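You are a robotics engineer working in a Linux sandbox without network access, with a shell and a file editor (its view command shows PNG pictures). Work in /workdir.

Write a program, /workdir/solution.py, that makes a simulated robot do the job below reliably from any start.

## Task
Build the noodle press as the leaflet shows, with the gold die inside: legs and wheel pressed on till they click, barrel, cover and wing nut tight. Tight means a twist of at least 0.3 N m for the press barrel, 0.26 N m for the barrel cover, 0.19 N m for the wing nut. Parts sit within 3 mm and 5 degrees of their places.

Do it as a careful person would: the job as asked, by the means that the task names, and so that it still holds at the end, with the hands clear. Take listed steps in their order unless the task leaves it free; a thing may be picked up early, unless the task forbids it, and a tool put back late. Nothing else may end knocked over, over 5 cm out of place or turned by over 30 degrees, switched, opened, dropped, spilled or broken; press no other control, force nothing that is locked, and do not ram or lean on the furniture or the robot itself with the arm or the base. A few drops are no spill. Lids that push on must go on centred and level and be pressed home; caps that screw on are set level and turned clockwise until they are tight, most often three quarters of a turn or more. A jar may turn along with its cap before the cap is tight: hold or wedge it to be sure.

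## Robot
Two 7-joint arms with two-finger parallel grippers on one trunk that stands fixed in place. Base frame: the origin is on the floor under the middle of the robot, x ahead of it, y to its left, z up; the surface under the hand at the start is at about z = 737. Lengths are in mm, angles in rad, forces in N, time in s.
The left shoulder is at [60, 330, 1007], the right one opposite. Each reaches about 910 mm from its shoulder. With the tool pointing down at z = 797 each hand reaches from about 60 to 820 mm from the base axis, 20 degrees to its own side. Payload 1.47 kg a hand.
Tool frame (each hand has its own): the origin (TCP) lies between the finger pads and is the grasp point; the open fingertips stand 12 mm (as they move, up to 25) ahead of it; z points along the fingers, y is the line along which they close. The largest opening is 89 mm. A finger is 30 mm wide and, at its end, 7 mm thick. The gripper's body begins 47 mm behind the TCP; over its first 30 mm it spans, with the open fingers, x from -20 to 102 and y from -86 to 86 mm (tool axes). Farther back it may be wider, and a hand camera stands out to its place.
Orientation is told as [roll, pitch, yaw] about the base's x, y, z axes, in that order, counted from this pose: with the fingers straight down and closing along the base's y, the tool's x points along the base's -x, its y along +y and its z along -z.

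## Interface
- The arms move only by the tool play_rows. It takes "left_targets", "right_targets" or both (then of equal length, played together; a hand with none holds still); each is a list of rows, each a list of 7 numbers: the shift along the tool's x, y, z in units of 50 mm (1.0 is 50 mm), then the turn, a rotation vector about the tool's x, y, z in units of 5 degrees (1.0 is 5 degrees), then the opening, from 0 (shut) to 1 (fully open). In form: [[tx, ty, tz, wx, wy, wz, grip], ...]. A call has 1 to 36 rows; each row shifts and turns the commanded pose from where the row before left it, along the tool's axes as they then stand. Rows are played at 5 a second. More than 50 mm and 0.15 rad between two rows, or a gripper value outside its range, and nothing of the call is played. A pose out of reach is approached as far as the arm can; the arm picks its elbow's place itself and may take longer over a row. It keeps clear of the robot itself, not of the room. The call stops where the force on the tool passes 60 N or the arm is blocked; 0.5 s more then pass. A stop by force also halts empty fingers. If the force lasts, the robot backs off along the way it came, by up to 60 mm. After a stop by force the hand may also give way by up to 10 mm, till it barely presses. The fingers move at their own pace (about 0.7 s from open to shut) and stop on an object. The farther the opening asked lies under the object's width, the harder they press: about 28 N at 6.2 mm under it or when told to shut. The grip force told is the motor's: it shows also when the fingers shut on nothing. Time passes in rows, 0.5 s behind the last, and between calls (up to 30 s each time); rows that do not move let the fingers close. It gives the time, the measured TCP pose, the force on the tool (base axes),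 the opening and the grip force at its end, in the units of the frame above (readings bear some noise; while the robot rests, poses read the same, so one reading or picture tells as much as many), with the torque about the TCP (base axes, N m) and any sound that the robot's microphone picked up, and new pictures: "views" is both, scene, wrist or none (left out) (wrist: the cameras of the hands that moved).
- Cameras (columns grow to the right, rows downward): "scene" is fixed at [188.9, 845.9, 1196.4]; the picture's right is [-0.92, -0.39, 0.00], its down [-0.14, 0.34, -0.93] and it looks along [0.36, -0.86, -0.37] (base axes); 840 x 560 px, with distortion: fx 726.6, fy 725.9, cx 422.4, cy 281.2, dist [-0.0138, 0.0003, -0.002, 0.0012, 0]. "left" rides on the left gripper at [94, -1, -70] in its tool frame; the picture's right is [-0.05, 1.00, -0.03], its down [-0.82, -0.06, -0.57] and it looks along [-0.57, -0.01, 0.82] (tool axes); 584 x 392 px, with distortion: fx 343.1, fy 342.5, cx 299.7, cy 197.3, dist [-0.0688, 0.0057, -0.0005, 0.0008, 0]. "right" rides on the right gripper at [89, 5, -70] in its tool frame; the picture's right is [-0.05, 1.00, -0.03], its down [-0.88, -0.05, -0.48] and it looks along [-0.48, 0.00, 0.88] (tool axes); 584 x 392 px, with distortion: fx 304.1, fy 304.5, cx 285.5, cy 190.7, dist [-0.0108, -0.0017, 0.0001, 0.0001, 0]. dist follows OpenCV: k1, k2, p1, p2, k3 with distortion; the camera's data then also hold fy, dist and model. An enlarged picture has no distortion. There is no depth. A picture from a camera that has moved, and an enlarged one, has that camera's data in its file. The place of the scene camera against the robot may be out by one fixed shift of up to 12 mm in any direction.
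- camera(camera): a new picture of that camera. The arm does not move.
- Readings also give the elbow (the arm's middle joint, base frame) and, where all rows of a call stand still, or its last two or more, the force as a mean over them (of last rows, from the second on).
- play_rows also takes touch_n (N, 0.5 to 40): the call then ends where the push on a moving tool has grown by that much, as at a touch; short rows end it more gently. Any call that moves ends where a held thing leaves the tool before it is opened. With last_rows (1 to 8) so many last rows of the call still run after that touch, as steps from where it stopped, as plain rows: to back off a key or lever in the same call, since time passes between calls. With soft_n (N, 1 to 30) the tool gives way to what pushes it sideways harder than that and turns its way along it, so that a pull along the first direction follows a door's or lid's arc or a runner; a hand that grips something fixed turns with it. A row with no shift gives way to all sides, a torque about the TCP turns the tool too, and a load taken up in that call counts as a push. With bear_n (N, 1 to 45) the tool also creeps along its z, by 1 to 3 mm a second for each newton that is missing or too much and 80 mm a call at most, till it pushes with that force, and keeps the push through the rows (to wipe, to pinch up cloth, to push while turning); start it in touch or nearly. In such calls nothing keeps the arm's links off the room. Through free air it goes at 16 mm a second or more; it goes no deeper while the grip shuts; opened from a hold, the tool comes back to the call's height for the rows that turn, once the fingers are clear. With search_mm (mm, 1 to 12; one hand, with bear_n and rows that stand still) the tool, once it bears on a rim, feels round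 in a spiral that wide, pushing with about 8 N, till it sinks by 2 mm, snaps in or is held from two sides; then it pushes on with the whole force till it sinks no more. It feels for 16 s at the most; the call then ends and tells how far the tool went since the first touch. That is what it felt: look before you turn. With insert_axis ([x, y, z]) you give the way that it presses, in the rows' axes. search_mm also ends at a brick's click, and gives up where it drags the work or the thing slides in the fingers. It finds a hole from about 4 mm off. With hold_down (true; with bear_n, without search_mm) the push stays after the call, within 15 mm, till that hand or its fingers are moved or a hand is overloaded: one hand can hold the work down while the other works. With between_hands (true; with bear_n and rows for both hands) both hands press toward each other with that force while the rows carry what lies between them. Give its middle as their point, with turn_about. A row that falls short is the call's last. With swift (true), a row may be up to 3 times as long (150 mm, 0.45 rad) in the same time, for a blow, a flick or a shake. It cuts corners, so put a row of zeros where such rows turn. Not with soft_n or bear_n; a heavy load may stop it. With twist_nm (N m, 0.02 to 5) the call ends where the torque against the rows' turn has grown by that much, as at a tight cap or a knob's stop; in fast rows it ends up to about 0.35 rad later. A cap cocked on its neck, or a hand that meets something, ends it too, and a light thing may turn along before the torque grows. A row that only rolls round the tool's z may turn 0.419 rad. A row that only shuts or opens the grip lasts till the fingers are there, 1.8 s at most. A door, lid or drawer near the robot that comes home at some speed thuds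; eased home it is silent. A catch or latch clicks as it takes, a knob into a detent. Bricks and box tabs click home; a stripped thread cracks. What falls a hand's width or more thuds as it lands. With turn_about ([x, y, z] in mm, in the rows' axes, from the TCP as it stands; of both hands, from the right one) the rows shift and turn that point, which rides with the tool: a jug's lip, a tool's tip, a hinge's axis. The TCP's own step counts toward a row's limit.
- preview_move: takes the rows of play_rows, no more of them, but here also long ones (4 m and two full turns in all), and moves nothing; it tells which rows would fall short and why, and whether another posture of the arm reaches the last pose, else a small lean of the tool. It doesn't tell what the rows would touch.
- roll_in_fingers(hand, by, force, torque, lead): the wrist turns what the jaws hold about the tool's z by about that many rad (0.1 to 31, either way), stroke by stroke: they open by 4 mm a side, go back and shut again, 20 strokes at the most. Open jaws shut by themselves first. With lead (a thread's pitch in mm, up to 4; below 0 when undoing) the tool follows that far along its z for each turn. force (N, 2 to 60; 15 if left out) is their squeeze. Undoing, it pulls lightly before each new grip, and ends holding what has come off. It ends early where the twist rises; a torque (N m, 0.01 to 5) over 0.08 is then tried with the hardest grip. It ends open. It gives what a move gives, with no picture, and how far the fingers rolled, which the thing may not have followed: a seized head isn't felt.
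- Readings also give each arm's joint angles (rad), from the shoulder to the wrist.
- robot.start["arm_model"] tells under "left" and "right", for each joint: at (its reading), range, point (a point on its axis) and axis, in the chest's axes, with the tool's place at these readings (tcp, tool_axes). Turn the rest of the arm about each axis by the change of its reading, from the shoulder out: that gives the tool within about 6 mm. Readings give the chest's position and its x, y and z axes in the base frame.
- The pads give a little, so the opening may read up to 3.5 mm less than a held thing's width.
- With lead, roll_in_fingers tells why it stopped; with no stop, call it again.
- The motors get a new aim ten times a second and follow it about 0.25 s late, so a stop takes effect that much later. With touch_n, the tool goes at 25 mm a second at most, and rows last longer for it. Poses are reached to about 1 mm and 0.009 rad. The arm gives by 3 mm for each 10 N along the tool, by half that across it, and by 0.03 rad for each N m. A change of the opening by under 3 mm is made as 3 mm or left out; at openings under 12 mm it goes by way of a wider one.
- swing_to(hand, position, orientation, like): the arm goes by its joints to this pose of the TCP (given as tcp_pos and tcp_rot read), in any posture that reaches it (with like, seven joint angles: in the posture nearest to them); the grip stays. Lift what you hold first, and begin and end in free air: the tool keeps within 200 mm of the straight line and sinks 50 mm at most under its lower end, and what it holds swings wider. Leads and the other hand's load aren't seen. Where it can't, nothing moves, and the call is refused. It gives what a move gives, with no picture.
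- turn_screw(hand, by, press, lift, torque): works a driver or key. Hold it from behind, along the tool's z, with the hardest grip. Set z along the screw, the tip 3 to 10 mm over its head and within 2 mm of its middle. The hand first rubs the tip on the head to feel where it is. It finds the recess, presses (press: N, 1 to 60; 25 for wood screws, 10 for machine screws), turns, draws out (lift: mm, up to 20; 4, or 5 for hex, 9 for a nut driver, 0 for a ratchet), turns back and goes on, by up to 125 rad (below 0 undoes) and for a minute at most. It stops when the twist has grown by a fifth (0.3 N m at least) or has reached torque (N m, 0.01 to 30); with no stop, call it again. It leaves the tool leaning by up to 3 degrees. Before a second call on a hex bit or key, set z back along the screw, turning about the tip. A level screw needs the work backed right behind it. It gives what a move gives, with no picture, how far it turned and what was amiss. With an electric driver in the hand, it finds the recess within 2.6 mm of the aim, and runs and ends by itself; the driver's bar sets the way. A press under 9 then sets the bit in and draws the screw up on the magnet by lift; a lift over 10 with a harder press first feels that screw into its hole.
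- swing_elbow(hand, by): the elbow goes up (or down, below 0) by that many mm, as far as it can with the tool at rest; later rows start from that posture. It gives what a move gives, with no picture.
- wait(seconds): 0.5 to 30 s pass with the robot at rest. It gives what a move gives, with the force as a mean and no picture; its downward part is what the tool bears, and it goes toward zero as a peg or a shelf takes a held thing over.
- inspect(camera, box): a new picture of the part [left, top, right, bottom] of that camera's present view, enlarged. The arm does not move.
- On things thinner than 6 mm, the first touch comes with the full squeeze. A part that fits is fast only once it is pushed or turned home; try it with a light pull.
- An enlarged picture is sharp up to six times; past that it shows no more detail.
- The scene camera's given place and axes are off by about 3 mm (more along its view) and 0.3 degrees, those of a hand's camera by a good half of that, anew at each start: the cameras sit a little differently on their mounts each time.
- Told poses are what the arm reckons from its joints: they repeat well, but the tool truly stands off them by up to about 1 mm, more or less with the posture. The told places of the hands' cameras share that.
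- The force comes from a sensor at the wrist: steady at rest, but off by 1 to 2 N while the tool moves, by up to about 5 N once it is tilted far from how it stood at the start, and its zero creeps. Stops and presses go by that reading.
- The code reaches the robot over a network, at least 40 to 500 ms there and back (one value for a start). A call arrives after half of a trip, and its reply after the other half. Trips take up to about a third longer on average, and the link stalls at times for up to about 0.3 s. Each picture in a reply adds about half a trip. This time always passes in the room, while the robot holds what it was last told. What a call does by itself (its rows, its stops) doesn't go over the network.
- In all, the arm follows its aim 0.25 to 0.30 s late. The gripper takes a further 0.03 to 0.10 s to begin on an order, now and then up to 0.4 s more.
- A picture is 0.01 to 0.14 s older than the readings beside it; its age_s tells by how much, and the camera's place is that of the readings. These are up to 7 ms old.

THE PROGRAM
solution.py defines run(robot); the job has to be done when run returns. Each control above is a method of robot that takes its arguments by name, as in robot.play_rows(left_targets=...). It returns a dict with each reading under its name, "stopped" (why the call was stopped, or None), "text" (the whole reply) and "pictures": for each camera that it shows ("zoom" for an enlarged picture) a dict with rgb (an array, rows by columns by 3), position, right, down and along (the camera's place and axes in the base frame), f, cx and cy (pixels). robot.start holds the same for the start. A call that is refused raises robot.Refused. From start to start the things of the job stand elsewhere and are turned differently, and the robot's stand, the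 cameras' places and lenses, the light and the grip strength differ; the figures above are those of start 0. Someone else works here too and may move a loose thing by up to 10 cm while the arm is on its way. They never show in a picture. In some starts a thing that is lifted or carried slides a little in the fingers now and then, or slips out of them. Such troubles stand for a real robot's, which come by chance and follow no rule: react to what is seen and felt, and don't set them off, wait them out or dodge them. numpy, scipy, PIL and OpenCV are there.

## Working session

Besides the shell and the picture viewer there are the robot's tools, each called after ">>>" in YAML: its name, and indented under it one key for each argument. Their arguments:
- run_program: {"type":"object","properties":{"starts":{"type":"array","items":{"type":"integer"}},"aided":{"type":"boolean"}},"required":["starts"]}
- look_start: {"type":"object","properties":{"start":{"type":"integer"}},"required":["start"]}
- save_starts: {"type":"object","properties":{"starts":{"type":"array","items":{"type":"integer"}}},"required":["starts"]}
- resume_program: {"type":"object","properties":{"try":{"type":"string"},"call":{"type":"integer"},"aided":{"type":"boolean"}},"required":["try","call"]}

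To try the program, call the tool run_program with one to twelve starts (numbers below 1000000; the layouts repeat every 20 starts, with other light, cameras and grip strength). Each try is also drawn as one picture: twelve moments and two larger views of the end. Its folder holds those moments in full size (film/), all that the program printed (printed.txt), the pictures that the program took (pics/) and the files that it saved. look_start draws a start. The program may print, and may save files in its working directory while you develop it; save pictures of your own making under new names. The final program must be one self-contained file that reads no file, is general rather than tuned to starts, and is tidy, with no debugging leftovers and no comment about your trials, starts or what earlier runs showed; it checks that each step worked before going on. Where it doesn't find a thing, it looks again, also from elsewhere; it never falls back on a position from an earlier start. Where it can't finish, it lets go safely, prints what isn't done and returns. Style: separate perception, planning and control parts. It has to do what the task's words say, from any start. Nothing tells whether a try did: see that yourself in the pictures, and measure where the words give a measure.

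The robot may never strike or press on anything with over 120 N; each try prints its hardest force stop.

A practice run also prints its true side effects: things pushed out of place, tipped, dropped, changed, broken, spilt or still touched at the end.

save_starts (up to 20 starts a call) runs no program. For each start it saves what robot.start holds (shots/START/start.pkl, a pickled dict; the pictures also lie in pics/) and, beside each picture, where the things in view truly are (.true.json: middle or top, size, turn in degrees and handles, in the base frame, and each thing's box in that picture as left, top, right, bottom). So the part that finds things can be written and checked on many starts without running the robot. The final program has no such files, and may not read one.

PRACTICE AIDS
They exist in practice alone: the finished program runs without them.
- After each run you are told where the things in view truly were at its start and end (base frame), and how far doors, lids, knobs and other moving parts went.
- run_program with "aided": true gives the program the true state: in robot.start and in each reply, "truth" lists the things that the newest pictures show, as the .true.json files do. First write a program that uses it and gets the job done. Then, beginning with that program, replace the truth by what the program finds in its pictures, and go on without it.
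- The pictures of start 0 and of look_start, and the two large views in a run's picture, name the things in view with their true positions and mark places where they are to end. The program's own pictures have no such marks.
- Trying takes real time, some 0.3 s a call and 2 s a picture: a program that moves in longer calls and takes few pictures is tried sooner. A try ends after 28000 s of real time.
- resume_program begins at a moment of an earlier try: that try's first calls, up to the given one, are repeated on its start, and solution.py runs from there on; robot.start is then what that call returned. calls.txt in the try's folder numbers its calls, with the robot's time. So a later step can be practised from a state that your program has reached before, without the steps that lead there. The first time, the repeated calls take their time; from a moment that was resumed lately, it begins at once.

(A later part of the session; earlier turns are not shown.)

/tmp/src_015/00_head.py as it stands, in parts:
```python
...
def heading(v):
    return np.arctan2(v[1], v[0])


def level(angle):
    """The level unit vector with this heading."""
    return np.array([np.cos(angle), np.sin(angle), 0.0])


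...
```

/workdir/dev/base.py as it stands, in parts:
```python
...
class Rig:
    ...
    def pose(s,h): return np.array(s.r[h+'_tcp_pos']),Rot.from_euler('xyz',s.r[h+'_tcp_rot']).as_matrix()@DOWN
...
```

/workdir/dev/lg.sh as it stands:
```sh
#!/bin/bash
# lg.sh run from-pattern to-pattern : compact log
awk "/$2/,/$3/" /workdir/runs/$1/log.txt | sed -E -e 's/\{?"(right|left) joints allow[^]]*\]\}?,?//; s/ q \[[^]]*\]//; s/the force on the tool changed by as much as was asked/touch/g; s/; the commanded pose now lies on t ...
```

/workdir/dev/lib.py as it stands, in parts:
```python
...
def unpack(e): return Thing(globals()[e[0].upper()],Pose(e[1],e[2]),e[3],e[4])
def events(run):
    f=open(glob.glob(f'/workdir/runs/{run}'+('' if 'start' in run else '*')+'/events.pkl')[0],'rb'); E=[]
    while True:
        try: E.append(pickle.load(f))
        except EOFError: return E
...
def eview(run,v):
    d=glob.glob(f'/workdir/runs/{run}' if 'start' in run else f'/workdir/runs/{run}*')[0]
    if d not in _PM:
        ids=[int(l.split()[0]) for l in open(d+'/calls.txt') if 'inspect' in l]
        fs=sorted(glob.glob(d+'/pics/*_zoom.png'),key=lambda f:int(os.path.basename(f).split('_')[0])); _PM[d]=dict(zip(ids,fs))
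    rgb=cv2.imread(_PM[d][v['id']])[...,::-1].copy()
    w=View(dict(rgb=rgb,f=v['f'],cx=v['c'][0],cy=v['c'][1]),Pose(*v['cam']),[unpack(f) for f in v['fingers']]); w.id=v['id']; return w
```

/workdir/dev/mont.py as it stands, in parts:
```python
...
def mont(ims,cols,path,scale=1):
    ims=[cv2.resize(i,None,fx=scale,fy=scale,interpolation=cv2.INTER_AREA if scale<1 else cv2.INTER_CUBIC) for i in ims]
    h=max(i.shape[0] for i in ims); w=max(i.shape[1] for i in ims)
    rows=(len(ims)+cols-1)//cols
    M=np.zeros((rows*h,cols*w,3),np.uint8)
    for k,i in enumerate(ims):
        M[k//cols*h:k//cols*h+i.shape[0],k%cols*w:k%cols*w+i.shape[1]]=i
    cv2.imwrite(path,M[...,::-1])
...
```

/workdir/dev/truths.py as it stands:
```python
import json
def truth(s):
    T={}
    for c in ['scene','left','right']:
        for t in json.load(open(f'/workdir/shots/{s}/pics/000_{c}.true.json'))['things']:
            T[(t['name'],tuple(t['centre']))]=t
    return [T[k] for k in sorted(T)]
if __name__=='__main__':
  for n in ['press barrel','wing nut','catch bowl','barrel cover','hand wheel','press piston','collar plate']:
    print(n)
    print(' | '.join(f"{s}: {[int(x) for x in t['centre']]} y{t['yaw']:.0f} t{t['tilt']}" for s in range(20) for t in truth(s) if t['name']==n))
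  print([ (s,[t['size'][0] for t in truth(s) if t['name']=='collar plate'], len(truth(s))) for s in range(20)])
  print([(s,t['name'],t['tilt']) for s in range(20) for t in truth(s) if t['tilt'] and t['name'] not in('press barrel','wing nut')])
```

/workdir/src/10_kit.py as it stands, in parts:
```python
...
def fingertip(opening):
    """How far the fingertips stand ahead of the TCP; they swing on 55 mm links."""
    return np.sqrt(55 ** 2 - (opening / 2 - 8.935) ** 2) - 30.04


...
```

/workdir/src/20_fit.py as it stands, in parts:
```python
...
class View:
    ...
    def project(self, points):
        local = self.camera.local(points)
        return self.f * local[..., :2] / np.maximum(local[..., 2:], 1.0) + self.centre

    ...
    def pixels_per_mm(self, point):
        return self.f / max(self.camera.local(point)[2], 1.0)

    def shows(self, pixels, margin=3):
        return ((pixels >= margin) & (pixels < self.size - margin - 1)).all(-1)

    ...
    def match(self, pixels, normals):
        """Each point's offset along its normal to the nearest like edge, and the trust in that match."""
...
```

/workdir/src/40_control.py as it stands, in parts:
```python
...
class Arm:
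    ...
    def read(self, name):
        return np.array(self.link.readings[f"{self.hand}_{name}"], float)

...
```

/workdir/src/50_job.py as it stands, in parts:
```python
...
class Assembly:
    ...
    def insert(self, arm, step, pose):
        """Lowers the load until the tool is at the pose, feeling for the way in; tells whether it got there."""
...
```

>>> run_program:
  starts: [0,1,2,5,8,14,15,24,13,19,50,12]
  aided: true

```text
start 0: the program ran to its end; ended at 493 s after 297 calls; force stops 0; side effects: none; picture: runs/018_start0/film.png
truly, at the start (base frame, mm): catch bowl middle [678.0, 380.0, 764.0], turned 148.0 degrees; collar plate middle [603.0, 194.0, 768.0], turned 96.0 degrees; gold noodle die middle [485.0, -203.0, 760.0], turned -86.0 degrees; sealing ring middle [533.0, 336.0, 758.0], turned -86.0 degrees; press piston middle [679.0, -228.0, 809.0], turned 114.0 degrees; washer middle [572.0, -220.0, 756.0], turned -105.0 degrees; white noodle die middle [480.0, -131.0, 760.0], turned -86.0 degrees; black noodle die middle [496.0, -266.0, 760.0], turned 10.0 degrees; press leg middle [452.0, 264.0, 788.0], turned 88.0 degrees; press leg middle [455.0, 216.0, 788.0], turned 6.0 degrees; press leg middle [436.0, 184.0, 785.0], turned -170.0 degrees; press leg middle [440.0, 113.0, 785.0], turned -177.0 degrees; press barrel middle [421.0, -18.0, 771.0], turned 121.0 degrees; barrel cover middle [666.0, -298.0, 759.0], turned -122.0 degrees; hand wheel middle [584.0, -289.0, 757.0], turned 132.0 degrees; wing nut middle [547.0, -167.0, 754.0], turned -171.0 degrees
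truly, at the end (base frame, mm): catch bowl middle [678.0, 380.0, 764.0], turned 148.0 degrees; collar plate middle [603.0, 194.0, 768.0], turned 96.0 degrees; gold noodle die middle [485.0, -203.0, 760.0], turned -86.0 degrees; sealing ring middle [533.0, 336.0, 758.0], turned -86.0 degrees; press piston middle [679.0, -228.0, 809.0], turned 114.0 degrees; washer middle [572.0, -220.0, 756.0], turned -105.0 degrees; white noodle die middle [480.0, -131.0, 760.0], turned -86.0 degrees; black noodle die middle [496.0, -266.0, 760.0], turned 10.0 degrees; press leg middle [452.0, 264.0, 788.0], turned 88.0 degrees; press leg middle [455.0, 216.0, 788.0], turned 6.0 degrees; press leg middle [436.0, 184.0, 785.0], turned -170.0 degrees; press leg middle [440.0, 113.0, 785.0], turned -177.0 degrees; press barrel middle [421.0, -18.0, 771.0], turned 120.0 degrees; barrel cover middle [666.0, -298.0, 759.0], turned -122.0 degrees; hand wheel middle [584.0, -289.0, 757.0], turned 132.0 degrees; wing nut middle [483.0, 68.0, 753.0], turned -173.0 degrees
FAIL it is nowhere to be se | FAIL it is nowhere to be se | t91 relay c8 w20 t91 c30 FAIL no hand can get at it | t91 relay c8 w20 t120 c18 w 35.9 skew 1 | clock 493.3 real 843 calls 297 tight None ['wing nut@116: it is nowhere to be seen', 'wing nut@167: it is nowhere to be seen', 'wing nut@251: no hand can get at it']

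start 1: the program ran to its end; ended at 373 s after 196 calls; force stops 0; side effects: none; picture: runs/018_start1/film.png
truly, at the start (base frame, mm): catch bowl middle [743.0, 137.0, 752.0], turned 135.0 degrees; collar plate middle [607.0, -33.0, 761.0], turned -131.0 degrees; gold noodle die middle [445.0, -400.0, 753.0], turned -94.0 degrees; sealing ring middle [561.0, 115.0, 751.0], turned -94.0 degrees; press piston middle [621.0, -480.0, 801.0], turned -97.0 degrees; washer middle [527.0, -428.0, 749.0], turned 77.0 degrees; white noodle die middle [459.0, -323.0, 753.0], turned -158.0 degrees; black noodle die middle [441.0, -469.0, 753.0], turned -94.0 degrees; press leg middle [453.0, 52.0, 778.0], turned -96.0 degrees; press leg middle [471.0, 9.0, 781.0], turned 113.0 degrees; press leg middle [448.0, -26.0, 778.0], turned 115.0 degrees; press leg middle [465.0, -84.0, 781.0], turned 130.0 degrees; press barrel middle [626.0, -400.0, 781.0], turned -124.0 degrees; barrel cover middle [683.0, -582.0, 748.0], turned 95.0 degrees; hand wheel middle [514.0, -557.0, 751.0], turned -36.0 degrees; wing nut middle [557.0, -365.0, 748.0], turned 14.0 degrees
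truly, at the end (base frame, mm): catch bowl middle [744.0, 137.0, 752.0], turned 135.0 degrees; collar plate middle [607.0, -33.0, 761.0], turned -131.0 degrees; gold noodle die middle [445.0, -400.0, 753.0], turned -94.0 degrees; sealing ring middle [561.0, 115.0, 751.0], turned -94.0 degrees; press piston middle [621.0, -480.0, 801.0], turned -97.0 degrees; washer middle [527.0, -428.0, 749.0], turned 77.0 degrees; white noodle die middle [459.0, -323.0, 753.0], turned -158.0 degrees; black noodle die middle [441.0, -469.0, 753.0], turned -94.0 degrees; press leg middle [453.0, 52.0, 778.0], turned -96.0 degrees; press leg middle [471.0, 9.0, 781.0], turned 113.0 degrees; press leg middle [448.0, -26.0, 778.0], turned 115.0 degrees; press leg middle [465.0, -84.0, 781.0], turned 130.0 degrees; press barrel middle [638.0, -372.0, 781.0], turned -125.0 degrees; barrel cover middle [683.0, -582.0, 748.0], turned 95.0 degrees; hand wheel middle [514.0, -557.0, 751.0], turned -36.0 degrees; wing nut middle [517.0, 53.0, 747.0], turned 5.0 degrees
t90 relay c10 w29 t90 c30 FAIL no hand can get at it | t90 relay c8 w19 t90 c30 FAIL no hand can get at it | t90 relay c8 w19 t90 c30 FAIL no hand can get at it | t90 relay c8 w19 t90 c30 FAIL no hand can get at it | clock 372.2 real 621 calls 196 tight None ['wing nut@94: no hand can get at it', 'wing nut@128: no hand can get at it', 'wing nut@162: no hand can get at it', 'wing nut@196: no hand can get at it']

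start 2: the program ran to its end; ended at 408 s after 195 calls; force stops 0; side effects: none; picture: runs/018_start2/film.png
truly, at the start (base frame, mm): catch bowl middle [658.0, 296.0, 776.0], turned -119.0 degrees; collar plate middle [568.0, 144.0, 780.0], turned -3.0 degrees; gold noodle die middle [369.0, -250.0, 772.0], turned 169.0 degrees; sealing ring middle [495.0, 279.0, 770.0], turned -94.0 degrees; press piston middle [553.0, -317.0, 822.0], turned 71.0 degrees; washer middle [455.0, -292.0, 768.0], turned -82.0 degrees; white noodle die middle [374.0, -188.0, 772.0], turned -94.0 degrees; black noodle die middle [363.0, -335.0, 772.0], turned -94.0 degrees; press leg middle [376.0, 216.0, 798.0], turned -41.0 degrees; press leg middle [399.0, 168.0, 801.0], turned 93.0 degrees; press leg middle [395.0, 120.0, 801.0], turned -137.0 degrees; press leg middle [392.0, 71.0, 801.0], turned 74.0 degrees; press barrel middle [551.0, -252.0, 802.0], turned -10.0 degrees; barrel cover middle [562.0, -417.0, 771.0], turned -142.0 degrees; hand wheel middle [451.0, -370.0, 769.0], turned 94.0 degrees; wing nut middle [447.0, -245.0, 766.0], turned 15.0 degrees
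truly, at the end (base frame, mm): catch bowl middle [658.0, 296.0, 776.0], turned -119.0 degrees; collar plate middle [568.0, 144.0, 780.0], turned -3.0 degrees; gold noodle die middle [369.0, -250.0, 772.0], turned 169.0 degrees; sealing ring middle [495.0, 279.0, 770.0], turned -94.0 degrees; press piston middle [553.0, -317.0, 822.0], turned 71.0 degrees; white noodle die middle [374.0, -188.0, 772.0], turned -94.0 degrees; press leg middle [376.0, 216.0, 798.0], turned -41.0 degrees; press leg middle [399.0, 168.0, 801.0], turned 93.0 degrees; press leg middle [395.0, 120.0, 801.0], turned -137.0 degrees; press leg middle [392.0, 71.0, 801.0], turned 74.0 degrees; press barrel middle [551.0, -252.0, 802.0], turned -10.0 degrees; barrel cover middle [562.0, -417.0, 771.0], turned -142.0 degrees; hand wheel middle [451.0, -370.0, 769.0], turned 94.0 degrees; wing nut middle [407.0, -63.0, 766.0], turned 32.0 degrees; bamboo parts board middle [486.0, -59.0, 761.0], turned -94.0 degrees; press base middle [519.0, -76.0, 768.0], turned -94.0 degrees
t90 relay c8 w31 t89 c30 FAIL no hand can get at it | t91 relay c8 w31 t90 c30 FAIL no hand can get at it | t90 relay c8 w31 t90 c30 FAIL no hand can get at it | t90 relay c8 w31 t90 c30 FAIL no hand can get at it | clock 407.8 real 579 calls 195 tight None ['wing nut@94: no hand can get at it', 'wing nut@129: no hand can get at it', 'wing nut@163: no hand can get at it', 'wing nut@195: no hand can get at it']

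start 5: the program ran to its end; ended at 311 s after 162 calls; force stops 0; side effects: none; picture: runs/018_start5/film.png
truly, at the start (base frame, mm): catch bowl middle [499.0, 404.0, 761.0], turned -124.0 degrees; collar plate middle [660.0, 244.0, 765.0], turned 43.0 degrees; gold noodle die middle [532.0, -186.0, 757.0], turned -87.0 degrees; sealing ring middle [594.0, 364.0, 755.0], turned -87.0 degrees; press piston middle [707.0, -241.0, 807.0], turned -59.0 degrees; washer middle [621.0, -206.0, 753.0], turned -106.0 degrees; white noodle die middle [526.0, -126.0, 757.0], turned 121.0 degrees; black noodle die middle [535.0, -259.0, 757.0], turned -87.0 degrees; press leg middle [510.0, 292.0, 786.0], turned -9.0 degrees; press leg middle [512.0, 243.0, 786.0], turned -87.0 degrees; press leg middle [492.0, 195.0, 783.0], turned -74.0 degrees; press leg middle [516.0, 146.0, 786.0], turned 46.0 degrees; press barrel middle [730.0, -173.0, 787.0], turned -132.0 degrees; barrel cover middle [736.0, -312.0, 756.0], turned 132.0 degrees; hand wheel middle [633.0, -290.0, 754.0], turned 106.0 degrees; wing nut middle [465.0, -25.0, 742.0], turned 8.0 degrees
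truly, at the end (base frame, mm): catch bowl middle [499.0, 404.0, 761.0], turned -124.0 degrees; collar plate middle [660.0, 244.0, 765.0], turned 43.0 degrees; gold noodle die middle [532.0, -186.0, 757.0], turned -87.0 degrees; sealing ring middle [594.0, 364.0, 755.0], turned -87.0 degrees; press piston middle [707.0, -241.0, 807.0], turned -59.0 degrees; washer middle [621.0, -206.0, 753.0], turned -106.0 degrees; white noodle die middle [526.0, -126.0, 757.0], turned 121.0 degrees; press leg middle [510.0, 292.0, 786.0], turned -9.0 degrees; press leg middle [512.0, 243.0, 786.0], turned -87.0 degrees; press leg middle [492.0, 195.0, 783.0], turned -74.0 degrees; press leg middle [516.0, 146.0, 786.0], turned 46.0 degrees; press barrel middle [730.0, -173.0, 787.0], turned -132.0 degrees; barrel cover middle [736.0, -312.0, 756.0], turned 132.0 degrees; hand wheel middle [633.0, -290.0, 754.0], turned 106.0 degrees; wing nut middle [551.0, 50.0, 750.0], turned 47.0 degrees; bamboo parts board middle [624.0, 28.0, 746.0], turned -87.0 degrees
t88 relay c19 w16 t117 c16 w 37.3 skew -1 | t118 t118 c18 w 37.3 skew -1 | t118 relay c10 w22 t119 c15 w 37.0 skew -1 | t118 t118 c16 w 37.3 skew 1 | clock 310.8 real 538 calls 162 tight None []

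start 8: the program ran to its end; ended at 371 s after 195 calls; force stops 0; side effects: none; picture: runs/018_start8/film.png
truly, at the start (base frame, mm): catch bowl middle [687.0, 291.0, 755.0], turned 180.0 degrees; collar plate middle [578.0, 82.0, 763.0], turned -18.0 degrees; gold noodle die middle [482.0, -315.0, 756.0], turned -85.0 degrees; sealing ring middle [521.0, 210.0, 754.0], turned -85.0 degrees; press piston middle [721.0, -398.0, 803.0], turned 6.0 degrees; washer middle [567.0, -331.0, 752.0], turned 99.0 degrees; white noodle die middle [486.0, -238.0, 756.0], turned 2.0 degrees; black noodle die middle [484.0, -396.0, 756.0], turned 44.0 degrees; press leg middle [443.0, 138.0, 783.0], turned -25.0 degrees; press leg middle [447.0, 92.0, 783.0], turned 110.0 degrees; press leg middle [451.0, 46.0, 783.0], turned -116.0 degrees; press leg middle [455.0, 0.0, 783.0], turned -85.0 degrees; press barrel middle [652.0, -290.0, 784.0], turned -56.0 degrees; barrel cover middle [660.0, -429.0, 755.0], turned 112.0 degrees; hand wheel middle [589.0, -396.0, 753.0], turned 125.0 degrees; wing nut middle [591.0, -272.0, 750.0], turned 129.0 degrees
truly, at the end (base frame, mm): catch bowl middle [687.0, 291.0, 755.0], turned 180.0 degrees; collar plate middle [578.0, 82.0, 763.0], turned -18.0 degrees; gold noodle die middle [482.0, -315.0, 756.0], turned -85.0 degrees; sealing ring middle [521.0, 210.0, 754.0], turned -85.0 degrees; press piston middle [721.0, -398.0, 803.0], turned 6.0 degrees; washer middle [567.0, -331.0, 752.0], turned 99.0 degrees; white noodle die middle [486.0, -238.0, 756.0], turned 2.0 degrees; black noodle die middle [484.0, -396.0, 756.0], turned 44.0 degrees; press leg middle [443.0, 138.0, 783.0], turned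 -25.0 degrees; press leg middle [447.0, 92.0, 783.0], turned 110.0 degrees; press leg middle [451.0, 46.0, 783.0], turned -116.0 degrees; press leg middle [455.0, 0.0, 783.0], turned -85.0 degrees; press barrel middle [652.0, -290.0, 784.0], turned -56.0 degrees; barrel cover middle [660.0, -429.0, 755.0], turned 112.0 degrees; hand wheel middle [589.0, -396.0, 753.0], turned 125.0 degrees; wing nut middle [480.0, -61.0, 750.0], turned 131.0 degrees
t91 relay c11 w29 t90 c30 FAIL no hand can get at it | t90 relay c8 w19 t91 c30 FAIL no hand can get at it | t90 relay c8 w29 t90 c30 FAIL no hand can get at it | t90 relay c8 w19 t90 c30 FAIL no hand can get at it | clock 370.5 real 572 calls 195 tight None ['wing nut@93: no hand can get at it', 'wing nut@126: no hand can get at it', 'wing nut@161: no hand can get at it', 'wing nut@195: no hand can get at it']

start 14: the program ran to its end; ended at 306 s after 187 calls; force stops 0; side effects: none; picture: runs/018_start14/film.png
truly, at the start (base frame, mm): catch bowl middle [590.0, 365.0, 757.0], turned 53.0 degrees; collar plate middle [576.0, 238.0, 761.0], turned 26.0 degrees; gold noodle die middle [475.0, -163.0, 753.0], turned -84.0 degrees; sealing ring middle [507.0, 366.0, 751.0], turned -84.0 degrees; press piston middle [653.0, -224.0, 801.0], turned -98.0 degrees; washer middle [561.0, -178.0, 749.0], turned 96.0 degrees; white noodle die middle [468.0, -94.0, 753.0], turned -84.0 degrees; black noodle die middle [482.0, -233.0, 753.0], turned -84.0 degrees; press leg middle [430.0, 293.0, 781.0], turned 157.0 degrees; press leg middle [434.0, 246.0, 781.0], turned -84.0 degrees; press leg middle [439.0, 200.0, 781.0], turned 70.0 degrees; press leg middle [443.0, 153.0, 781.0], turned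 28.0 degrees; press barrel middle [678.0, -119.0, 768.0], turned 166.0 degrees; barrel cover middle [739.0, -289.0, 749.0], turned 36.0 degrees; hand wheel middle [566.0, -248.0, 750.0], turned 73.0 degrees; wing nut middle [563.0, -149.0, 748.0], turned 27.0 degrees
truly, at the end (base frame, mm): catch bowl middle [590.0, 365.0, 757.0], turned 53.0 degrees; collar plate middle [576.0, 238.0, 761.0], turned 26.0 degrees; gold noodle die middle [475.0, -163.0, 753.0], turned -84.0 degrees; sealing ring middle [507.0, 366.0, 751.0], turned -84.0 degrees; press piston middle [653.0, -224.0, 801.0], turned -98.0 degrees; washer middle [561.0, -178.0, 749.0], turned 96.0 degrees; white noodle die middle [468.0, -94.0, 753.0], turned -84.0 degrees; black noodle die middle [482.0, -233.0, 753.0], turned -84.0 degrees; press leg middle [430.0, 293.0, 781.0], turned 157.0 degrees; press leg middle [434.0, 246.0, 781.0], turned -84.0 degrees; press leg middle [439.0, 200.0, 781.0], turned 70.0 degrees; press leg middle [443.0, 153.0, 781.0], turned 28.0 degrees; press barrel middle [678.0, -122.0, 768.0], turned -157.0 degrees; barrel cover middle [739.0, -289.0, 749.0], turned 36.0 degrees; hand wheel middle [566.0, -248.0, 750.0], turned 73.0 degrees; wing nut middle [481.0, 6.0, 747.0], turned 29.0 degrees
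t90 relay c12 w15 t90 c30 FAIL no hand can get at it | t89 relay c7 w19 t89 c30 FAIL no hand can get at it | t88 relay c4 w20 t90 c30 FAIL no hand can get at it | t90 relay c8 w30 t88 c30 FAIL no hand can get at it | clock 306.3 real 550 calls 187 tight None ['wing nut@87: no hand can get at it', 'wing nut@121: no hand can get at it', 'wing nut@153: no hand can get at it', 'wing nut@187: no hand can get at it']

start 15: the program ran to its end; ended at 419 s after 256 calls; force stops 0; side effects: np nut on the floor; picture: runs/018_start15/film.png
truly, at the start (base frame, mm): catch bowl middle [584.0, 221.0, 772.0], turned -63.0 degrees; collar plate middle [553.0, 94.0, 776.0], turned -159.0 degrees; gold noodle die middle [415.0, -331.0, 768.0], turned -88.0 degrees; sealing ring middle [483.0, 217.0, 765.0], turned -88.0 degrees; press piston middle [613.0, -373.0, 817.0], turned -137.0 degrees; washer middle [504.0, -352.0, 763.0], turned -77.0 degrees; white noodle die middle [413.0, -258.0, 768.0], turned -88.0 degrees; black noodle die middle [418.0, -404.0, 768.0], turned -88.0 degrees; press leg middle [398.0, 146.0, 796.0], turned -88.0 degrees; press leg middle [400.0, 97.0, 796.0], turned -88.0 degrees; press leg middle [402.0, 48.0, 796.0], turned 167.0 degrees; press leg middle [403.0, 0.0, 796.0], turned 138.0 degrees; press barrel middle [580.0, -306.0, 797.0], turned -85.0 degrees; barrel cover middle [612.0, -436.0, 767.0], turned -86.0 degrees; hand wheel middle [520.0, -439.0, 765.0], turned -91.0 degrees; wing nut middle [362.0, -267.0, 755.0], turned 88.0 degrees
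truly, at the end (base frame, mm): catch bowl middle [584.0, 221.0, 772.0], turned -63.0 degrees; collar plate middle [553.0, 94.0, 776.0], turned -159.0 degrees; gold noodle die middle [416.0, -331.0, 768.0], turned -88.0 degrees; sealing ring middle [483.0, 217.0, 765.0], turned -88.0 degrees; press piston middle [613.0, -373.0, 817.0], turned -137.0 degrees; washer middle [504.0, -352.0, 763.0], turned -77.0 degrees; white noodle die middle [413.0, -258.0, 768.0], turned -88.0 degrees; press leg middle [398.0, 146.0, 796.0], turned -88.0 degrees; press leg middle [400.0, 97.0, 796.0], turned -88.0 degrees; press leg middle [402.0, 48.0, 796.0], turned 167.0 degrees; press leg middle [403.0, 0.0, 796.0], turned 138.0 degrees; press barrel middle [580.0, -306.0, 797.0], turned -85.0 degrees; barrel cover middle [612.0, -436.0, 767.0], turned -86.0 degrees; hand wheel middle [520.0, -439.0, 765.0], turned -91.0 degrees; wing nut middle [283.0, -22.0, 15.0], turned -105.0 degrees; press base middle [545.0, -131.0, 763.0], turned -88.0 degrees
t69 t69 c13 w 36.8 skew 0 | FAIL it is nowhere to be se | FAIL it is nowhere to be se | FAIL it is nowhere to be se | clock 418.0 real 756 calls 256 tight None ['wing nut@152: it is nowhere to be seen', 'wing nut@202: it is nowhere to be seen', 'wing nut@256: it is nowhere to be seen']

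start 24: the program ran to its end; ended at 257 s after 140 calls; force stops 0; side effects: none; picture: runs/018_start24/film.png
truly, at the start (base frame, mm): catch bowl middle [701.0, 236.0, 758.0], turned -118.0 degrees; collar plate middle [636.0, 101.0, 762.0], turned -155.0 degrees; gold noodle die middle [457.0, -301.0, 754.0], turned -95.0 degrees; sealing ring middle [593.0, 237.0, 752.0], turned -95.0 degrees; press piston middle [620.0, -355.0, 804.0], turned -2.0 degrees; washer middle [542.0, -333.0, 750.0], turned -75.0 degrees; white noodle die middle [463.0, -228.0, 754.0], turned -95.0 degrees; black noodle die middle [450.0, -374.0, 754.0], turned -95.0 degrees; press leg middle [473.0, 178.0, 780.0], turned 13.0 degrees; press leg middle [495.0, 128.0, 783.0], turned -103.0 degrees; press leg middle [490.0, 79.0, 783.0], turned -76.0 degrees; press leg middle [460.0, 24.0, 780.0], turned 167.0 degrees; press barrel middle [483.0, -53.0, 770.0], turned -1.0 degrees; barrel cover middle [646.0, -423.0, 753.0], turned 128.0 degrees; hand wheel middle [555.0, -417.0, 751.0], turned 93.0 degrees; wing nut middle [399.0, -183.0, 737.0], turned -47.0 degrees
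truly, at the end (base frame, mm): catch bowl middle [701.0, 236.0, 758.0], turned -118.0 degrees; collar plate middle [636.0, 101.0, 762.0], turned -155.0 degrees; sealing ring middle [593.0, 237.0, 752.0], turned -95.0 degrees; press piston middle [620.0, -355.0, 804.0], turned -2.0 degrees; black noodle die middle [450.0, -374.0, 754.0], turned -95.0 degrees; press leg middle [473.0, 178.0, 780.0], turned 13.0 degrees; press leg middle [495.0, 128.0, 783.0], turned -103.0 degrees; press leg middle [490.0, 79.0, 783.0], turned -75.0 degrees; press leg middle [460.0, 24.0, 780.0], turned 167.0 degrees; press barrel middle [483.0, -51.0, 770.0], turned 35.0 degrees; barrel cover middle [646.0, -423.0, 753.0], turned 128.0 degrees; hand wheel middle [555.0, -417.0, 751.0], turned 93.0 degrees; wing nut middle [531.0, 29.0, 747.0], turned -49.0 degrees; bamboo parts board middle [577.0, -101.0, 743.0], turned -95.0 degrees; press base middle [610.0, -118.0, 750.0], turned -95.0 degrees; noodle press leaflet middle [881.0, -96.0, 864.0], turned -85.0 degrees
t118 relay c13 w15 t118 c30 FAIL no hand can get at it | t118 relay c12 w22 t118 c30 FAIL no hand can get at it | t118 relay c11 w22 t118 c30 FAIL no hand can get at it | t118 relay c11 w22 t118 c30 FAIL no hand can get at it | clock 256.8 real 444 calls 140 tight None ['wing nut@77: no hand can get at it', 'wing nut@98: no hand can get at it', 'wing nut@119: no hand can get at it', 'wing nut@140: no hand can get at it']

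start 13: the program ran to its end; ended at 362 s after 182 calls; force stops 0; side effects: none; picture: runs/018_start13/film.png
truly, at the start (base frame, mm): catch bowl middle [548.0, 267.0, 772.0], turned -79.0 degrees; collar plate middle [491.0, 120.0, 776.0], turned 177.0 degrees; gold noodle die middle [380.0, -291.0, 768.0], turned -87.0 degrees; sealing ring middle [442.0, 247.0, 766.0], turned -87.0 degrees; press piston middle [583.0, -325.0, 817.0], turned 124.0 degrees; washer middle [467.0, -311.0, 764.0], turned -104.0 degrees; white noodle die middle [377.0, -219.0, 768.0], turned -87.0 degrees; black noodle die middle [387.0, -353.0, 768.0], turned 40.0 degrees; press leg middle [331.0, 183.0, 793.0], turned -30.0 degrees; press leg middle [361.0, 129.0, 796.0], turned -142.0 degrees; press leg middle [363.0, 81.0, 796.0], turned 29.0 degrees; press leg middle [365.0, 34.0, 796.0], turned 154.0 degrees; press barrel middle [533.0, -259.0, 784.0], turned 69.0 degrees; barrel cover middle [612.0, -426.0, 767.0], turned 65.0 degrees; hand wheel middle [471.0, -413.0, 765.0], turned -13.0 degrees; wing nut middle [329.0, -165.0, 762.0], turned -74.0 degrees
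truly, at the end (base frame, mm): catch bowl middle [548.0, 267.0, 772.0], turned -79.0 degrees; collar plate middle [491.0, 120.0, 776.0], turned 177.0 degrees; gold noodle die middle [380.0, -291.0, 768.0], turned -87.0 degrees; sealing ring middle [442.0, 247.0, 766.0], turned -87.0 degrees; washer middle [467.0, -311.0, 764.0], turned -104.0 degrees; white noodle die middle [377.0, -219.0, 768.0], turned -87.0 degrees; black noodle die middle [387.0, -353.0, 768.0], turned 40.0 degrees; press leg middle [331.0, 183.0, 793.0], turned -30.0 degrees; press leg middle [361.0, 129.0, 796.0], turned -142.0 degrees; press leg middle [363.0, 81.0, 796.0], turned 29.0 degrees; press leg middle [365.0, 34.0, 796.0], turned 153.0 degrees; press barrel middle [535.0, -260.0, 784.0], turned 33.0 degrees; hand wheel middle [471.0, -413.0, 765.0], turned -13.0 degrees; wing nut middle [377.0, -69.0, 761.0], turned -115.0 degrees; bamboo parts board middle [471.0, -81.0, 757.0], turned -87.0 degrees; press base middle [505.0, -94.0, 764.0], turned -87.0 degrees
t90 relay c6 w20 t89 c30 FAIL no hand can get at it | t90 relay c7 w20 t119 c29 w 36.0 skew 0 | t119 relay c13 w15 FAIL it slipped out of the  | t119 t119 c20 w 36.0 skew -2 | clock 361.9 real 554 calls 182 tight None ['wing nut@96: no hand can get at it', 'wing nut@161: it slipped out of the fingers']

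start 19: the program ran to its end; ended at 324 s after 192 calls; force stops 0; side effects: none; picture: runs/018_start19/film.png
truly, at the start (base frame, mm): catch bowl middle [730.0, 255.0, 760.0], turned -75.0 degrees; collar plate middle [652.0, 96.0, 764.0], turned 73.0 degrees; gold noodle die middle [483.0, -303.0, 756.0], turned -76.0 degrees; sealing ring middle [597.0, 224.0, 754.0], turned -94.0 degrees; press piston middle [708.0, -342.0, 805.0], turned 123.0 degrees; washer middle [560.0, -340.0, 752.0], turned 82.0 degrees; white noodle die middle [479.0, -238.0, 756.0], turned -94.0 degrees; black noodle die middle [470.0, -382.0, 756.0], turned -94.0 degrees; press leg middle [505.0, 162.0, 784.0], turned 139.0 degrees; press leg middle [502.0, 114.0, 784.0], turned 114.0 degrees; press leg middle [499.0, 66.0, 784.0], turned -6.0 degrees; press leg middle [475.0, 27.0, 782.0], turned -37.0 degrees; press barrel middle [687.0, -279.0, 772.0], turned -2.0 degrees; barrel cover middle [690.0, -481.0, 755.0], turned 34.0 degrees; hand wheel middle [573.0, -423.0, 753.0], turned 166.0 degrees; wing nut middle [444.0, -120.0, 750.0], turned 15.0 degrees
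truly, at the end (base frame, mm): catch bowl middle [730.0, 255.0, 760.0], turned -75.0 degrees; collar plate middle [652.0, 96.0, 764.0], turned 73.0 degrees; gold noodle die middle [483.0, -303.0, 756.0], turned -76.0 degrees; sealing ring middle [597.0, 224.0, 754.0], turned -94.0 degrees; washer middle [560.0, -340.0, 752.0], turned 82.0 degrees; white noodle die middle [479.0, -238.0, 756.0], turned -94.0 degrees; black noodle die middle [470.0, -382.0, 756.0], turned -94.0 degrees; press leg middle [505.0, 162.0, 784.0], turned 139.0 degrees; press leg middle [502.0, 114.0, 784.0], turned 114.0 degrees; press leg middle [499.0, 66.0, 784.0], turned -6.0 degrees; press leg middle [475.0, 27.0, 782.0], turned -37.0 degrees; press barrel middle [687.0, -291.0, 772.0], turned -74.0 degrees; barrel cover middle [690.0, -481.0, 755.0], turned 34.0 degrees; hand wheel middle [573.0, -423.0, 753.0], turned 166.0 degrees; wing nut middle [541.0, 20.0, 750.0], turned 9.0 degrees; bamboo parts board middle [589.0, -109.0, 744.0], turned -94.0 degrees
t90 relay c7 w20 t90 c30 FAIL no hand can get at it | t90 relay c8 w30 t90 c30 FAIL no hand can get at it | t91 relay c10 w15 t91 c30 FAIL no hand can get at it | t90 relay c8 w30 t90 c30 FAIL no hand can get at it | clock 324.2 real 559 calls 192 tight None ['wing nut@90: no hand can get at it', 'wing nut@125: no hand can get at it', 'wing nut@158: no hand can get at it', 'wing nut@192: no hand can get at it']

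start 50: the program ran to its end; ended at 292 s after 159 calls; force stops 0; side effects: none; picture: runs/018_start50/film.png
truly, at the start (base frame, mm): catch bowl middle [751.0, 284.0, 763.0], turned -5.0 degrees; collar plate middle [717.0, 133.0, 767.0], turned -76.0 degrees; gold noodle die middle [562.0, -282.0, 759.0], turned -87.0 degrees; sealing ring middle [621.0, 273.0, 757.0], turned -87.0 degrees; press piston middle [720.0, -318.0, 809.0], turned -4.0 degrees; washer middle [651.0, -302.0, 754.0], turned 113.0 degrees; white noodle die middle [558.0, -208.0, 759.0], turned -87.0 degrees; black noodle die middle [566.0, -355.0, 759.0], turned -87.0 degrees; press leg middle [536.0, 200.0, 788.0], turned 41.0 degrees; press leg middle [539.0, 150.0, 788.0], turned -87.0 degrees; press leg middle [541.0, 101.0, 788.0], turned -16.0 degrees; press leg middle [544.0, 52.0, 788.0], turned -87.0 degrees; press barrel middle [726.0, -248.0, 788.0], turned 120.0 degrees; barrel cover middle [787.0, -397.0, 758.0], turned -115.0 degrees; hand wheel middle [634.0, -407.0, 756.0], turned 50.0 degrees; wing nut middle [517.0, -49.0, 753.0], turned 98.0 degrees
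truly, at the end (base frame, mm): catch bowl middle [751.0, 284.0, 763.0], turned -5.0 degrees; collar plate middle [717.0, 133.0, 767.0], turned -76.0 degrees; gold noodle die middle [562.0, -282.0, 759.0], turned -87.0 degrees; sealing ring middle [621.0, 273.0, 757.0], turned -87.0 degrees; press piston middle [720.0, -318.0, 809.0], turned -4.0 degrees; washer middle [651.0, -302.0, 754.0], turned 113.0 degrees; white noodle die middle [558.0, -208.0, 759.0], turned -87.0 degrees; black noodle die middle [566.0, -355.0, 759.0], turned -87.0 degrees; press leg middle [536.0, 200.0, 788.0], turned 41.0 degrees; press leg middle [539.0, 150.0, 788.0], turned -87.0 degrees; press leg middle [541.0, 101.0, 788.0], turned -16.0 degrees; press leg middle [544.0, 52.0, 788.0], turned -87.0 degrees; press barrel middle [726.0, -248.0, 788.0], turned 120.0 degrees; barrel cover middle [787.0, -397.0, 758.0], turned -115.0 degrees; hand wheel middle [634.0, -407.0, 756.0], turned 50.0 degrees; wing nut middle [590.0, 1.0, 757.0], turned 94.0 degrees
t91 relay c7 w20 t117 c17 w 37.2 skew 2 | t117 t117 c16 w 37.2 skew 2 | t117 relay c15 w15 FAIL the fingers missed it | t90 relay c13 w34 FAIL the fingers missed it | clock 291.5 real 445 calls 159 tight None ['wing nut@144: the fingers missed it', 'wing nut@159: the fingers missed it']

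start 12: the program ran to its end; ended at 339 s after 196 calls; force stops 0; side effects: none; picture: runs/018_start12/film.png
truly, at the start (base frame, mm): catch bowl middle [683.0, 196.0, 777.0], turned -164.0 degrees; collar plate middle [619.0, 51.0, 781.0], turned 121.0 degrees; gold noodle die middle [468.0, -356.0, 773.0], turned -87.0 degrees; sealing ring middle [528.0, 199.0, 771.0], turned -87.0 degrees; press piston middle [718.0, -388.0, 823.0], turned -90.0 degrees; washer middle [558.0, -376.0, 769.0], turned -98.0 degrees; white noodle die middle [464.0, -283.0, 773.0], turned -87.0 degrees; black noodle die middle [472.0, -430.0, 773.0], turned -87.0 degrees; press leg middle [443.0, 125.0, 802.0], turned 131.0 degrees; press leg middle [445.0, 76.0, 802.0], turned -87.0 degrees; press leg middle [448.0, 27.0, 802.0], turned 13.0 degrees; press leg middle [450.0, -22.0, 802.0], turned 65.0 degrees; press barrel middle [671.0, -303.0, 789.0], turned 174.0 degrees; barrel cover middle [706.0, -473.0, 772.0], turned 7.0 degrees; hand wheel middle [540.0, -477.0, 770.0], turned -79.0 degrees; wing nut middle [421.0, -197.0, 767.0], turned 97.0 degrees
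truly, at the end (base frame, mm): catch bowl middle [683.0, 196.0, 777.0], turned -164.0 degrees; collar plate middle [619.0, 51.0, 781.0], turned 121.0 degrees; gold noodle die middle [468.0, -356.0, 773.0], turned -87.0 degrees; sealing ring middle [528.0, 199.0, 771.0], turned -87.0 degrees; press piston middle [718.0, -388.0, 823.0], turned -90.0 degrees; washer middle [558.0, -376.0, 769.0], turned -98.0 degrees; white noodle die middle [464.0, -283.0, 773.0], turned -87.0 degrees; black noodle die middle [472.0, -430.0, 773.0], turned -87.0 degrees; press leg middle [443.0, 125.0, 802.0], turned 131.0 degrees; press leg middle [445.0, 76.0, 802.0], turned -87.0 degrees; press leg middle [448.0, 27.0, 802.0], turned 13.0 degrees; press leg middle [451.0, -22.0, 802.0], turned 66.0 degrees; press barrel middle [671.0, -292.0, 789.0], turned 104.0 degrees; barrel cover middle [706.0, -473.0, 772.0], turned 7.0 degrees; hand wheel middle [540.0, -477.0, 770.0], turned -79.0 degrees; wing nut middle [516.0, 9.0, 767.0], turned 100.0 degrees
t90 relay c6 w20 t91 c30 FAIL no hand can get at it | t91 relay c11 w16 t91 c30 FAIL no hand can get at it | t91 relay c12 w16 t91 c30 FAIL no hand can get at it | t90 relay c9 w31 t91 c30 FAIL no hand can get at it | clock 339.2 real 583 calls 196 tight None ['wing nut@93: no hand can get at it', 'wing nut@127: no hand can get at it', 'wing nut@161: no hand can get at it', 'wing nut@196: no hand can get at it']
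```

```bash
cd /workdir && dev/lg.sh 018_start8 '== trial 1' '== trial 2' | grep -v 'w 88\.' | cut -c1-150 | tail -22 | grep -vE '^  \. [0-9]+ [0-9.]+ [lr] 2 '; echo; dev/lg.sh 018_start15 '== trial 0' '== trial 1' | cut -c1-150 | tail -5; grep -E 'recog|identify' runs/018_start0/log.txt | grep nut | cut -c1-170 | head -14
```

```text
  . 102 161.6 l 9 touch_n=6 [478.3 -59.3 771.9] [0.000 0.002 2.337] F [-0.3 0.4 -0.3] T [-0.04 -0.04 0.01] w 28.7 0.1 
  . 103 163.5 l 8 touch_n=2 [478.7 -59.3 767.8] [0.000 0.002 2.339] F [0.0 0.2 0.2] T [-0.04 -0.02 0.00] w 28.7 0.1 ST 6 : touch",  }
  . 104 164.6 l 1 [478.5 -59.4 768.1] [0.000 0.002 2.337] F [-0.8 0.0 0.9] T [-0.02 -0.01 0.01] w 19.2 28.5 
  . 105 166.0 l 4 [478.3 -59.3 789.3] [0.000 0.002 2.339] F [-0.1 0.2 -0.5] T [-0.02 -0.02 0.00] w 19.2 27.9 
  . 106 167.4 l 4 [478.7 -59.8 804.4] [-0.010 0.002 2.337] F [-0.1 0.3 -0.5] T [-0.03 -0.01 0.00] w 19.2 27.8 
  . 107 171.3 l 15 touch_n=3 [478.2 -60.3 768.2] [-0.010 0.002 2.337] F [-0.1 0.1 0.2] T [0.01 -0.03 0.00] w 19.2 27.7 ST 15 : touch",  }
  . 108 172.3 l 1 [478.2 -60.3 768.2] [-0.010 0.002 2.337] F [-0.2 0.2 0.0] T [-0.02 -0.03 0.01] w 30.4 0.1 
  . 109 174.4 l 7 [478.2 -60.6 833.5] [-0.010 0.002 2.337] F [-0.2 0.3 0.1] T [-0.03 -0.04 0.00] w 30.4 0.0 
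  . 110 178.7 l 18 [308.9 429.3 1088.3] [0.002 -0.006 -3.140] F [0.2 0.1 0.0] T [-0.01 0.03 0.00] w 30.4 0.2 
 recognise [112, 114] wing nut 0.80 [478.6 -61.8 750.5] t90.9 err[-1.4 -0.8 0.5] T90 guess [478.6 -60.5 750.3] [ 0.1  -0.45 -0.35]
  . 116 195.7 l 19 [494.3 -48.6 833.9] [0.005 0.002 -2.362] F [-0.3 0.2 -0.1] T [-0.03 -0.06 0.00] w 30.4 0.2 
 track 117 nut 0.84 [478.3 -61.4 749.4] t90.8 err[-1.7 -0.4 -0.6] T90 moved [-0.3 0.4 -1.1]
  . 118 196.9 l 1 [494.4 -48.5 833.9] [0.005 0.002 -2.362] F [-0.1 0.3 -0.3] T [-0.04 -0.01 0.00] w 21.7 0.1 
  . 119 198.9 l 7 [491.5 -48.5 786.8] [-0.005 0.002 -2.361] F [-0.2 0.2 0.2] T [-0.03 -0.04 0.00] w 21.7 0.3 
  . 120 202.3 l 18 touch_n=2 [491.5 -48.2 776.9] [-0.005 0.002 -2.361] F [-0.1 0.3 0.7] T [-0.02 -0.03 0.00] w 21.7 0.0 ST 14 : touch",  }
  . 121 204.3 l 7 [491.7 -48.1 841.8] [-0.005 0.002 -2.361] F [-0.1 0.2 -0.2] T [-0.02 -0.02 0.00] w 21.7 0.1 
  . 122 208.6 l 17 [309.1 430.7 1085.2] [0.004 0.004 -3.141] F [0.2 0.1 0.0] T [-0.01 0.02 -0.01] w 21.7 0.1 
 recognise [124, 126] wing nut 0.81 [474.9 -58.2 749.4] t90.5 err[-1.1 -0.2 -0.6] T90 guess [479.2 -58.6 749.6] [ 0.05 -0.37 -0.16]
 plan NONE
!! SETBACK no hand can get at it
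== trial 2

  . 73 116.2 l 9 [351.2 -267.5 808.2] [0.009 0.732 3.119] F [0.2 -0.4 -0.2] T [0.05 0.03 0.04] w 36.8 27.9 
  . 74 119.5 l 15 touch_n=3 [350.4 -268.1 782.8] [0.009 0.729 3.117] F [-0.4 -0.1 -0.2] T [0.00 0.02 0.00] w 36.8 27.7 ST 13 : touch",  }
  . 75 120.6 l 1 [350.9 -268.0 783.2] [0.009 0.729 3.119] F [0.2 -0.1 -0.2] T [0.00 0.00 0.01] w 47.2 0.0 
  . 76 121.8 l 7 [343.4 -267.8 791.7] [0.011 0.731 3.119] F [-0.1 0.1 0.1] T [-0.01 0.00 -0.01] w 47.2 0.0 {'left hand out of reach, approached as far
== trial 1
 identify base [602.9 22.0 761.1] 1.1433 [('black die', 0.73), ('white die', 0.74), ('bowl', 0.7), ('leg 1', 0.76), ('leg 2', 0.76), ('leg 3', 0.76), ('leg 4', 0.69), ('c
 identify base [603.2 21.7 761.0] 1.1424 [] doubt [('wing nut', 0.51, '[391 -371 764]')]
 identify base [603.2 21.7 761.0] 1.1424 [] doubt [('wing nut', 0.42, '[796 -76 749]')]
 identify base [603.2 21.7 761.0] 1.1424 [('wing nut', 0.72)] doubt []
 recognise [216, 218] wing nut 0.80 [547.9 -167.1 754.6] t90.9 err[0.9 -0.1 0.6] T90 guess [548.6 -166.4 755.8] [ 0.14 -0.69 -0.46]
 recognise [233, 235] wing nut 0.84 [486.6 59.6 752.5] t90.0 err[-0.4 0.6 -1.5] T90 guess [487.2 59.4 753.6] [ 0.12 -0.67 -0.46]
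 recognise [249, 251] wing nut 0.84 [492.3 59.6 754.1] t90.8 err[0.3 -0.4 0.1] T90 guess [487.8 62.6 754.2] [ 0.09 -0.64 -0.27]
 recognise [253, 255] wing nut 0.83 [492.5 59.6 754.2] t90.6 err[0.5 -0.4 0.2] T90 guess [492.3 59.6 755.1] [ 0.09 -0.62 -0.22]
 recognise [270, 272] wing nut 0.83 [486.1 59.7 754.3] t90.8 err[0.1 -0.3 0.3] T90 guess [486.5 59.8 755.3] [ 0.09 -0.62 -0.25]
 recognise [283, 285] wing nut 0.81 [482.7 62.4 752.8] t119.9 err[-0.3 -0.6 -0.2] T119 guess [483.8 62.0 754.2] [ 0.17 -0.69 -0.48]
```

```bash
cd /workdir && export OMP_NUM_THREADS=1 OPENBLAS_NUM_THREADS=1; cat > dev/tipstat.py <<'EOF'
from lib import *
import re
out=[]
for run in sorted(glob.glob(f'runs/{sys.argv[1]}_*')):
    L=open(run+'/log.txt').read().split('\n'); E={e['views'][0]['id']:e for e in events(run[5:]) if e['kind']=='track'}
    g=None
    for i,l in enumerate(L):
        m=re.match(r'  \. (\d+) \S+ play ([lr]) (\d+) touch_n=2 \[([^]]*)\] \[([^]]*)\].* w (\S+)',l)
        if not m: continue
        p=np.array(m[4].split(),float); z=p[2]-fingertip(float(m[6]))
        if int(m[3])<12: g=z; continue
        e=E[max(k for k in E if k<int(m[1]))]; t=unpack(e['thing']); tr=[k for k in e['truth'] if 'nut' in k['name']][0]
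        a=level(heading(t.pose.axis)); res=[x for x in L[i:] if 'recognise' in x][0]
        yaw=float(m[5].split()[2]); row=re.search(r'stopped in row (\d+)',l)
        out.append(((p-t.middle)@a,(p-tr['centre'])@a,z-(g or np.nan),np.cos(yaw-heading(a)),re.search(r' T(\d+)',res)[1],run[14:]+m[2]))
print(' | '.join('%.1f %.1f h%.1f %+.0f %s %s'%o for o in sorted(out,key=lambda o:o[0])))
EOF
python dev/tipstat.py 018; grep -E 'recog|identify|trial' runs/018_start0/log.txt | sed -E 's/\[\(.black.*\] doubt/ALL doubt/' | cut -c1-170 | head -12
```

```text
15.4 14.8 h8.4 -1 90 1l | 15.4 14.3 h9.0 -1 90 1l | 16.1 15.1 h8.3 -1 90 1l | 16.9 16.7 h7.9 -1 90 1l | 18.1 17.1 h13.7 -1 90 8l | 18.4 17.1 hnan -1 90 14l | 18.6 17.0 h12.9 -1 90 8l | 18.7 17.2 h8.9 -1 90 8l | 18.9 18.3 h8.9 -1 90 14l | 19.0 18.6 h13.0 -1 90 8l | 19.0 19.1 h8.6 -1 90 0r | 19.2 17.9 h8.6 -1 90 19l | 19.2 18.5 h8.9 -1 90 14l | 19.4 18.5 h8.8 -1 90 19l | 19.5 18.6 h8.1 -1 90 2l | 19.6 19.9 h8.8 +1 119 13l | 19.6 18.7 h8.7 -1 90 14l | 19.7 18.9 h8.3 -1 119 0r | 19.8 18.9 h8.6 -1 90 19l | 19.8 20.2 h8.8 +1 90 13l | 19.9 19.4 h8.1 -1 90 2r | 20.0 19.7 h7.5 -1 119 50l | 20.0 19.1 h8.4 -1 90 19l | 20.1 18.8 h8.9 -1 90 12r | 20.2 19.2 h8.6 -1 90 12r | 20.2 18.8 h9.1 -1 90 12r | 20.5 19.1 h9.1 -1 90 12r | 20.8 20.0 h7.5 -1 90 2r | 21.3 20.5 h7.5 -1 90 2r
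 identify base [602.9 22.0 761.1] 1.1433 ALL doubt [('wing nut', 0.49, '[794 -118 766]'), ('wing nut', 0.52, '[384 -376 757]')]
 recognise [54, 56] None guess [794.0 -118.1 766.1] None
 recognise [58, 60] None guess [383.6 -375.8 756.9] None
== trial 0
 identify base [603.2 21.7 761.0] 1.1424 [] doubt [('wing nut', 0.51, '[391 -371 764]')]
 recognise [114, 116] None guess [390.6 -371.2 764.2] None
== trial 1
 identify base [603.2 21.7 761.0] 1.1424 [] doubt [('wing nut', 0.42, '[796 -76 749]')]
 recognise [165, 167] None guess [795.6 -76.4 749.3] None
== trial 2
 identify base [603.2 21.7 761.0] 1.1424 [('wing nut', 0.72)] doubt []
 recognise [216, 218] wing nut 0.80 [547.9 -167.1 754.6] t90.9 err[0.9 -0.1 0.6] T90 guess [548.6 -166.4 755.8] [ 0.14 -0.69 -0.46]
```

```bash
cd /workdir && dev/lg.sh 018_start8 '== trial 0' 'xxx' | grep -E 'touch_n=2|recog' | cut -c1-140 | head -20 | tail -12; python - <<'EOF'
import sys; sys.path.insert(0,'dev')
from lib import *
E=[e for e in events('018_start0') if e['kind']=='identify']
ims=[]
for e in E[1:2]:
  for v in e['views']:
    w=eview('018_start0',v); p=w.project(np.array([547,-167,754.]))
    if w.shows(p,5):
        x,y=p.astype(int); im=cv2.copyMakeBorder(w.rgb,70,70,90,90,0)[y:y+140,x:x+180]; ims.append(cv2.resize(im,None,fx=2,fy=2,interpolation=cv2.INTER_CUBIC)); print(v['id'],p,w.pixels_per_mm(np.array([547,-167,754.])))
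mont(ims,3,'pics/a.png',1)
EOF
```

```text
  . 120 202.3 l 18 touch_n=2 [491.5 -48.2 776.9] [-0.005 0.002 -2.361] F [-0.1 0.3 0.7] T [-0.02 -0.03 0.00] w 21.7 0.0 ST 14 : touch",  }
 recognise [124, 126] wing nut 0.81 [474.9 -58.2 749.4] t90.5 err[-1.1 -0.2 -0.6] T90 guess [479.2 -58.6 749.6] [ 0.05 -0.37 -0.16]
 recognise [128, 130] wing nut 0.80 [474.7 -58.1 749.3] t90.5 err[-1.3 -0.1 -0.7] T90 guess [474.9 -58.2 750.3] [ 0.05 -0.37 -0.14]
  . 136 239.8 l 8 touch_n=2 [478.9 -56.9 766.8] [-0.003 0.000 1.555] F [-0.1 0.1 0.4] T [-0.01 -0.01 -0.01] w 39.5 0.0 ST 8 : touch",  }
 recognise [145, 147] wing nut 0.78 [477.5 -61.1 749.6] t90.3 err[-1.5 -0.1 -0.4] T90 guess [481.2 -60.1 751.3] [ 0.04 -0.37 -0.07]
  . 155 279.5 l 18 touch_n=2 [491.8 -49.7 781.5] [0.003 0.002 -2.440] F [0.1 0.1 0.4] T [0.01 0.04 0.00] w 22.0 0.0 ST 9 : touch",  }
 recognise [159, 161] wing nut 0.78 [477.4 -61.0 749.4] t90.3 err[-1.6 -0.0 -0.6] T90 guess [480.8 -60.7 749.3] [ 0.04 -0.36 -0.09]
 recognise [163, 165] wing nut 0.77 [477.6 -60.9 749.5] t90.5 err[-1.4 0.1 -0.5] T90 guess [477.4 -61.0 750.3] [ 0.04 -0.37 -0.12]
  . 171 316.1 l 8 touch_n=2 [477.5 -59.8 767.7] [0.003 0.000 2.265] F [-0.2 0.1 -0.1] T [0.02 -0.02 0.00] w 29.7 0.0 ST 6 : touch",  }
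 recognise [180, 182] wing nut 0.79 [478.7 -61.5 749.3] t90.3 err[-1.3 -0.5 -0.7] T90 guess [479.1 -60.6 749.5] [ 0.04 -0.36 -0.07]
  . 189 356.4 l 18 touch_n=2 [492.8 -49.8 780.9] [-0.002 0.000 -2.433] F [0.2 -0.1 0.2] T [0.04 0.04 0.01] w 21.7 0.1 ST 9 : touch",  }
 recognise [193, 195] wing nut 0.78 [478.7 -61.5 749.3] t90.3 err[-1.3 -0.5 -0.7] T90 guess [481.9 -61.1 749.3] [ 0.04 -0.36 -0.08]
97 [454.79 301.82] 2.1350231962964514
111 [250.6   62.57] 2.069008947683563
```

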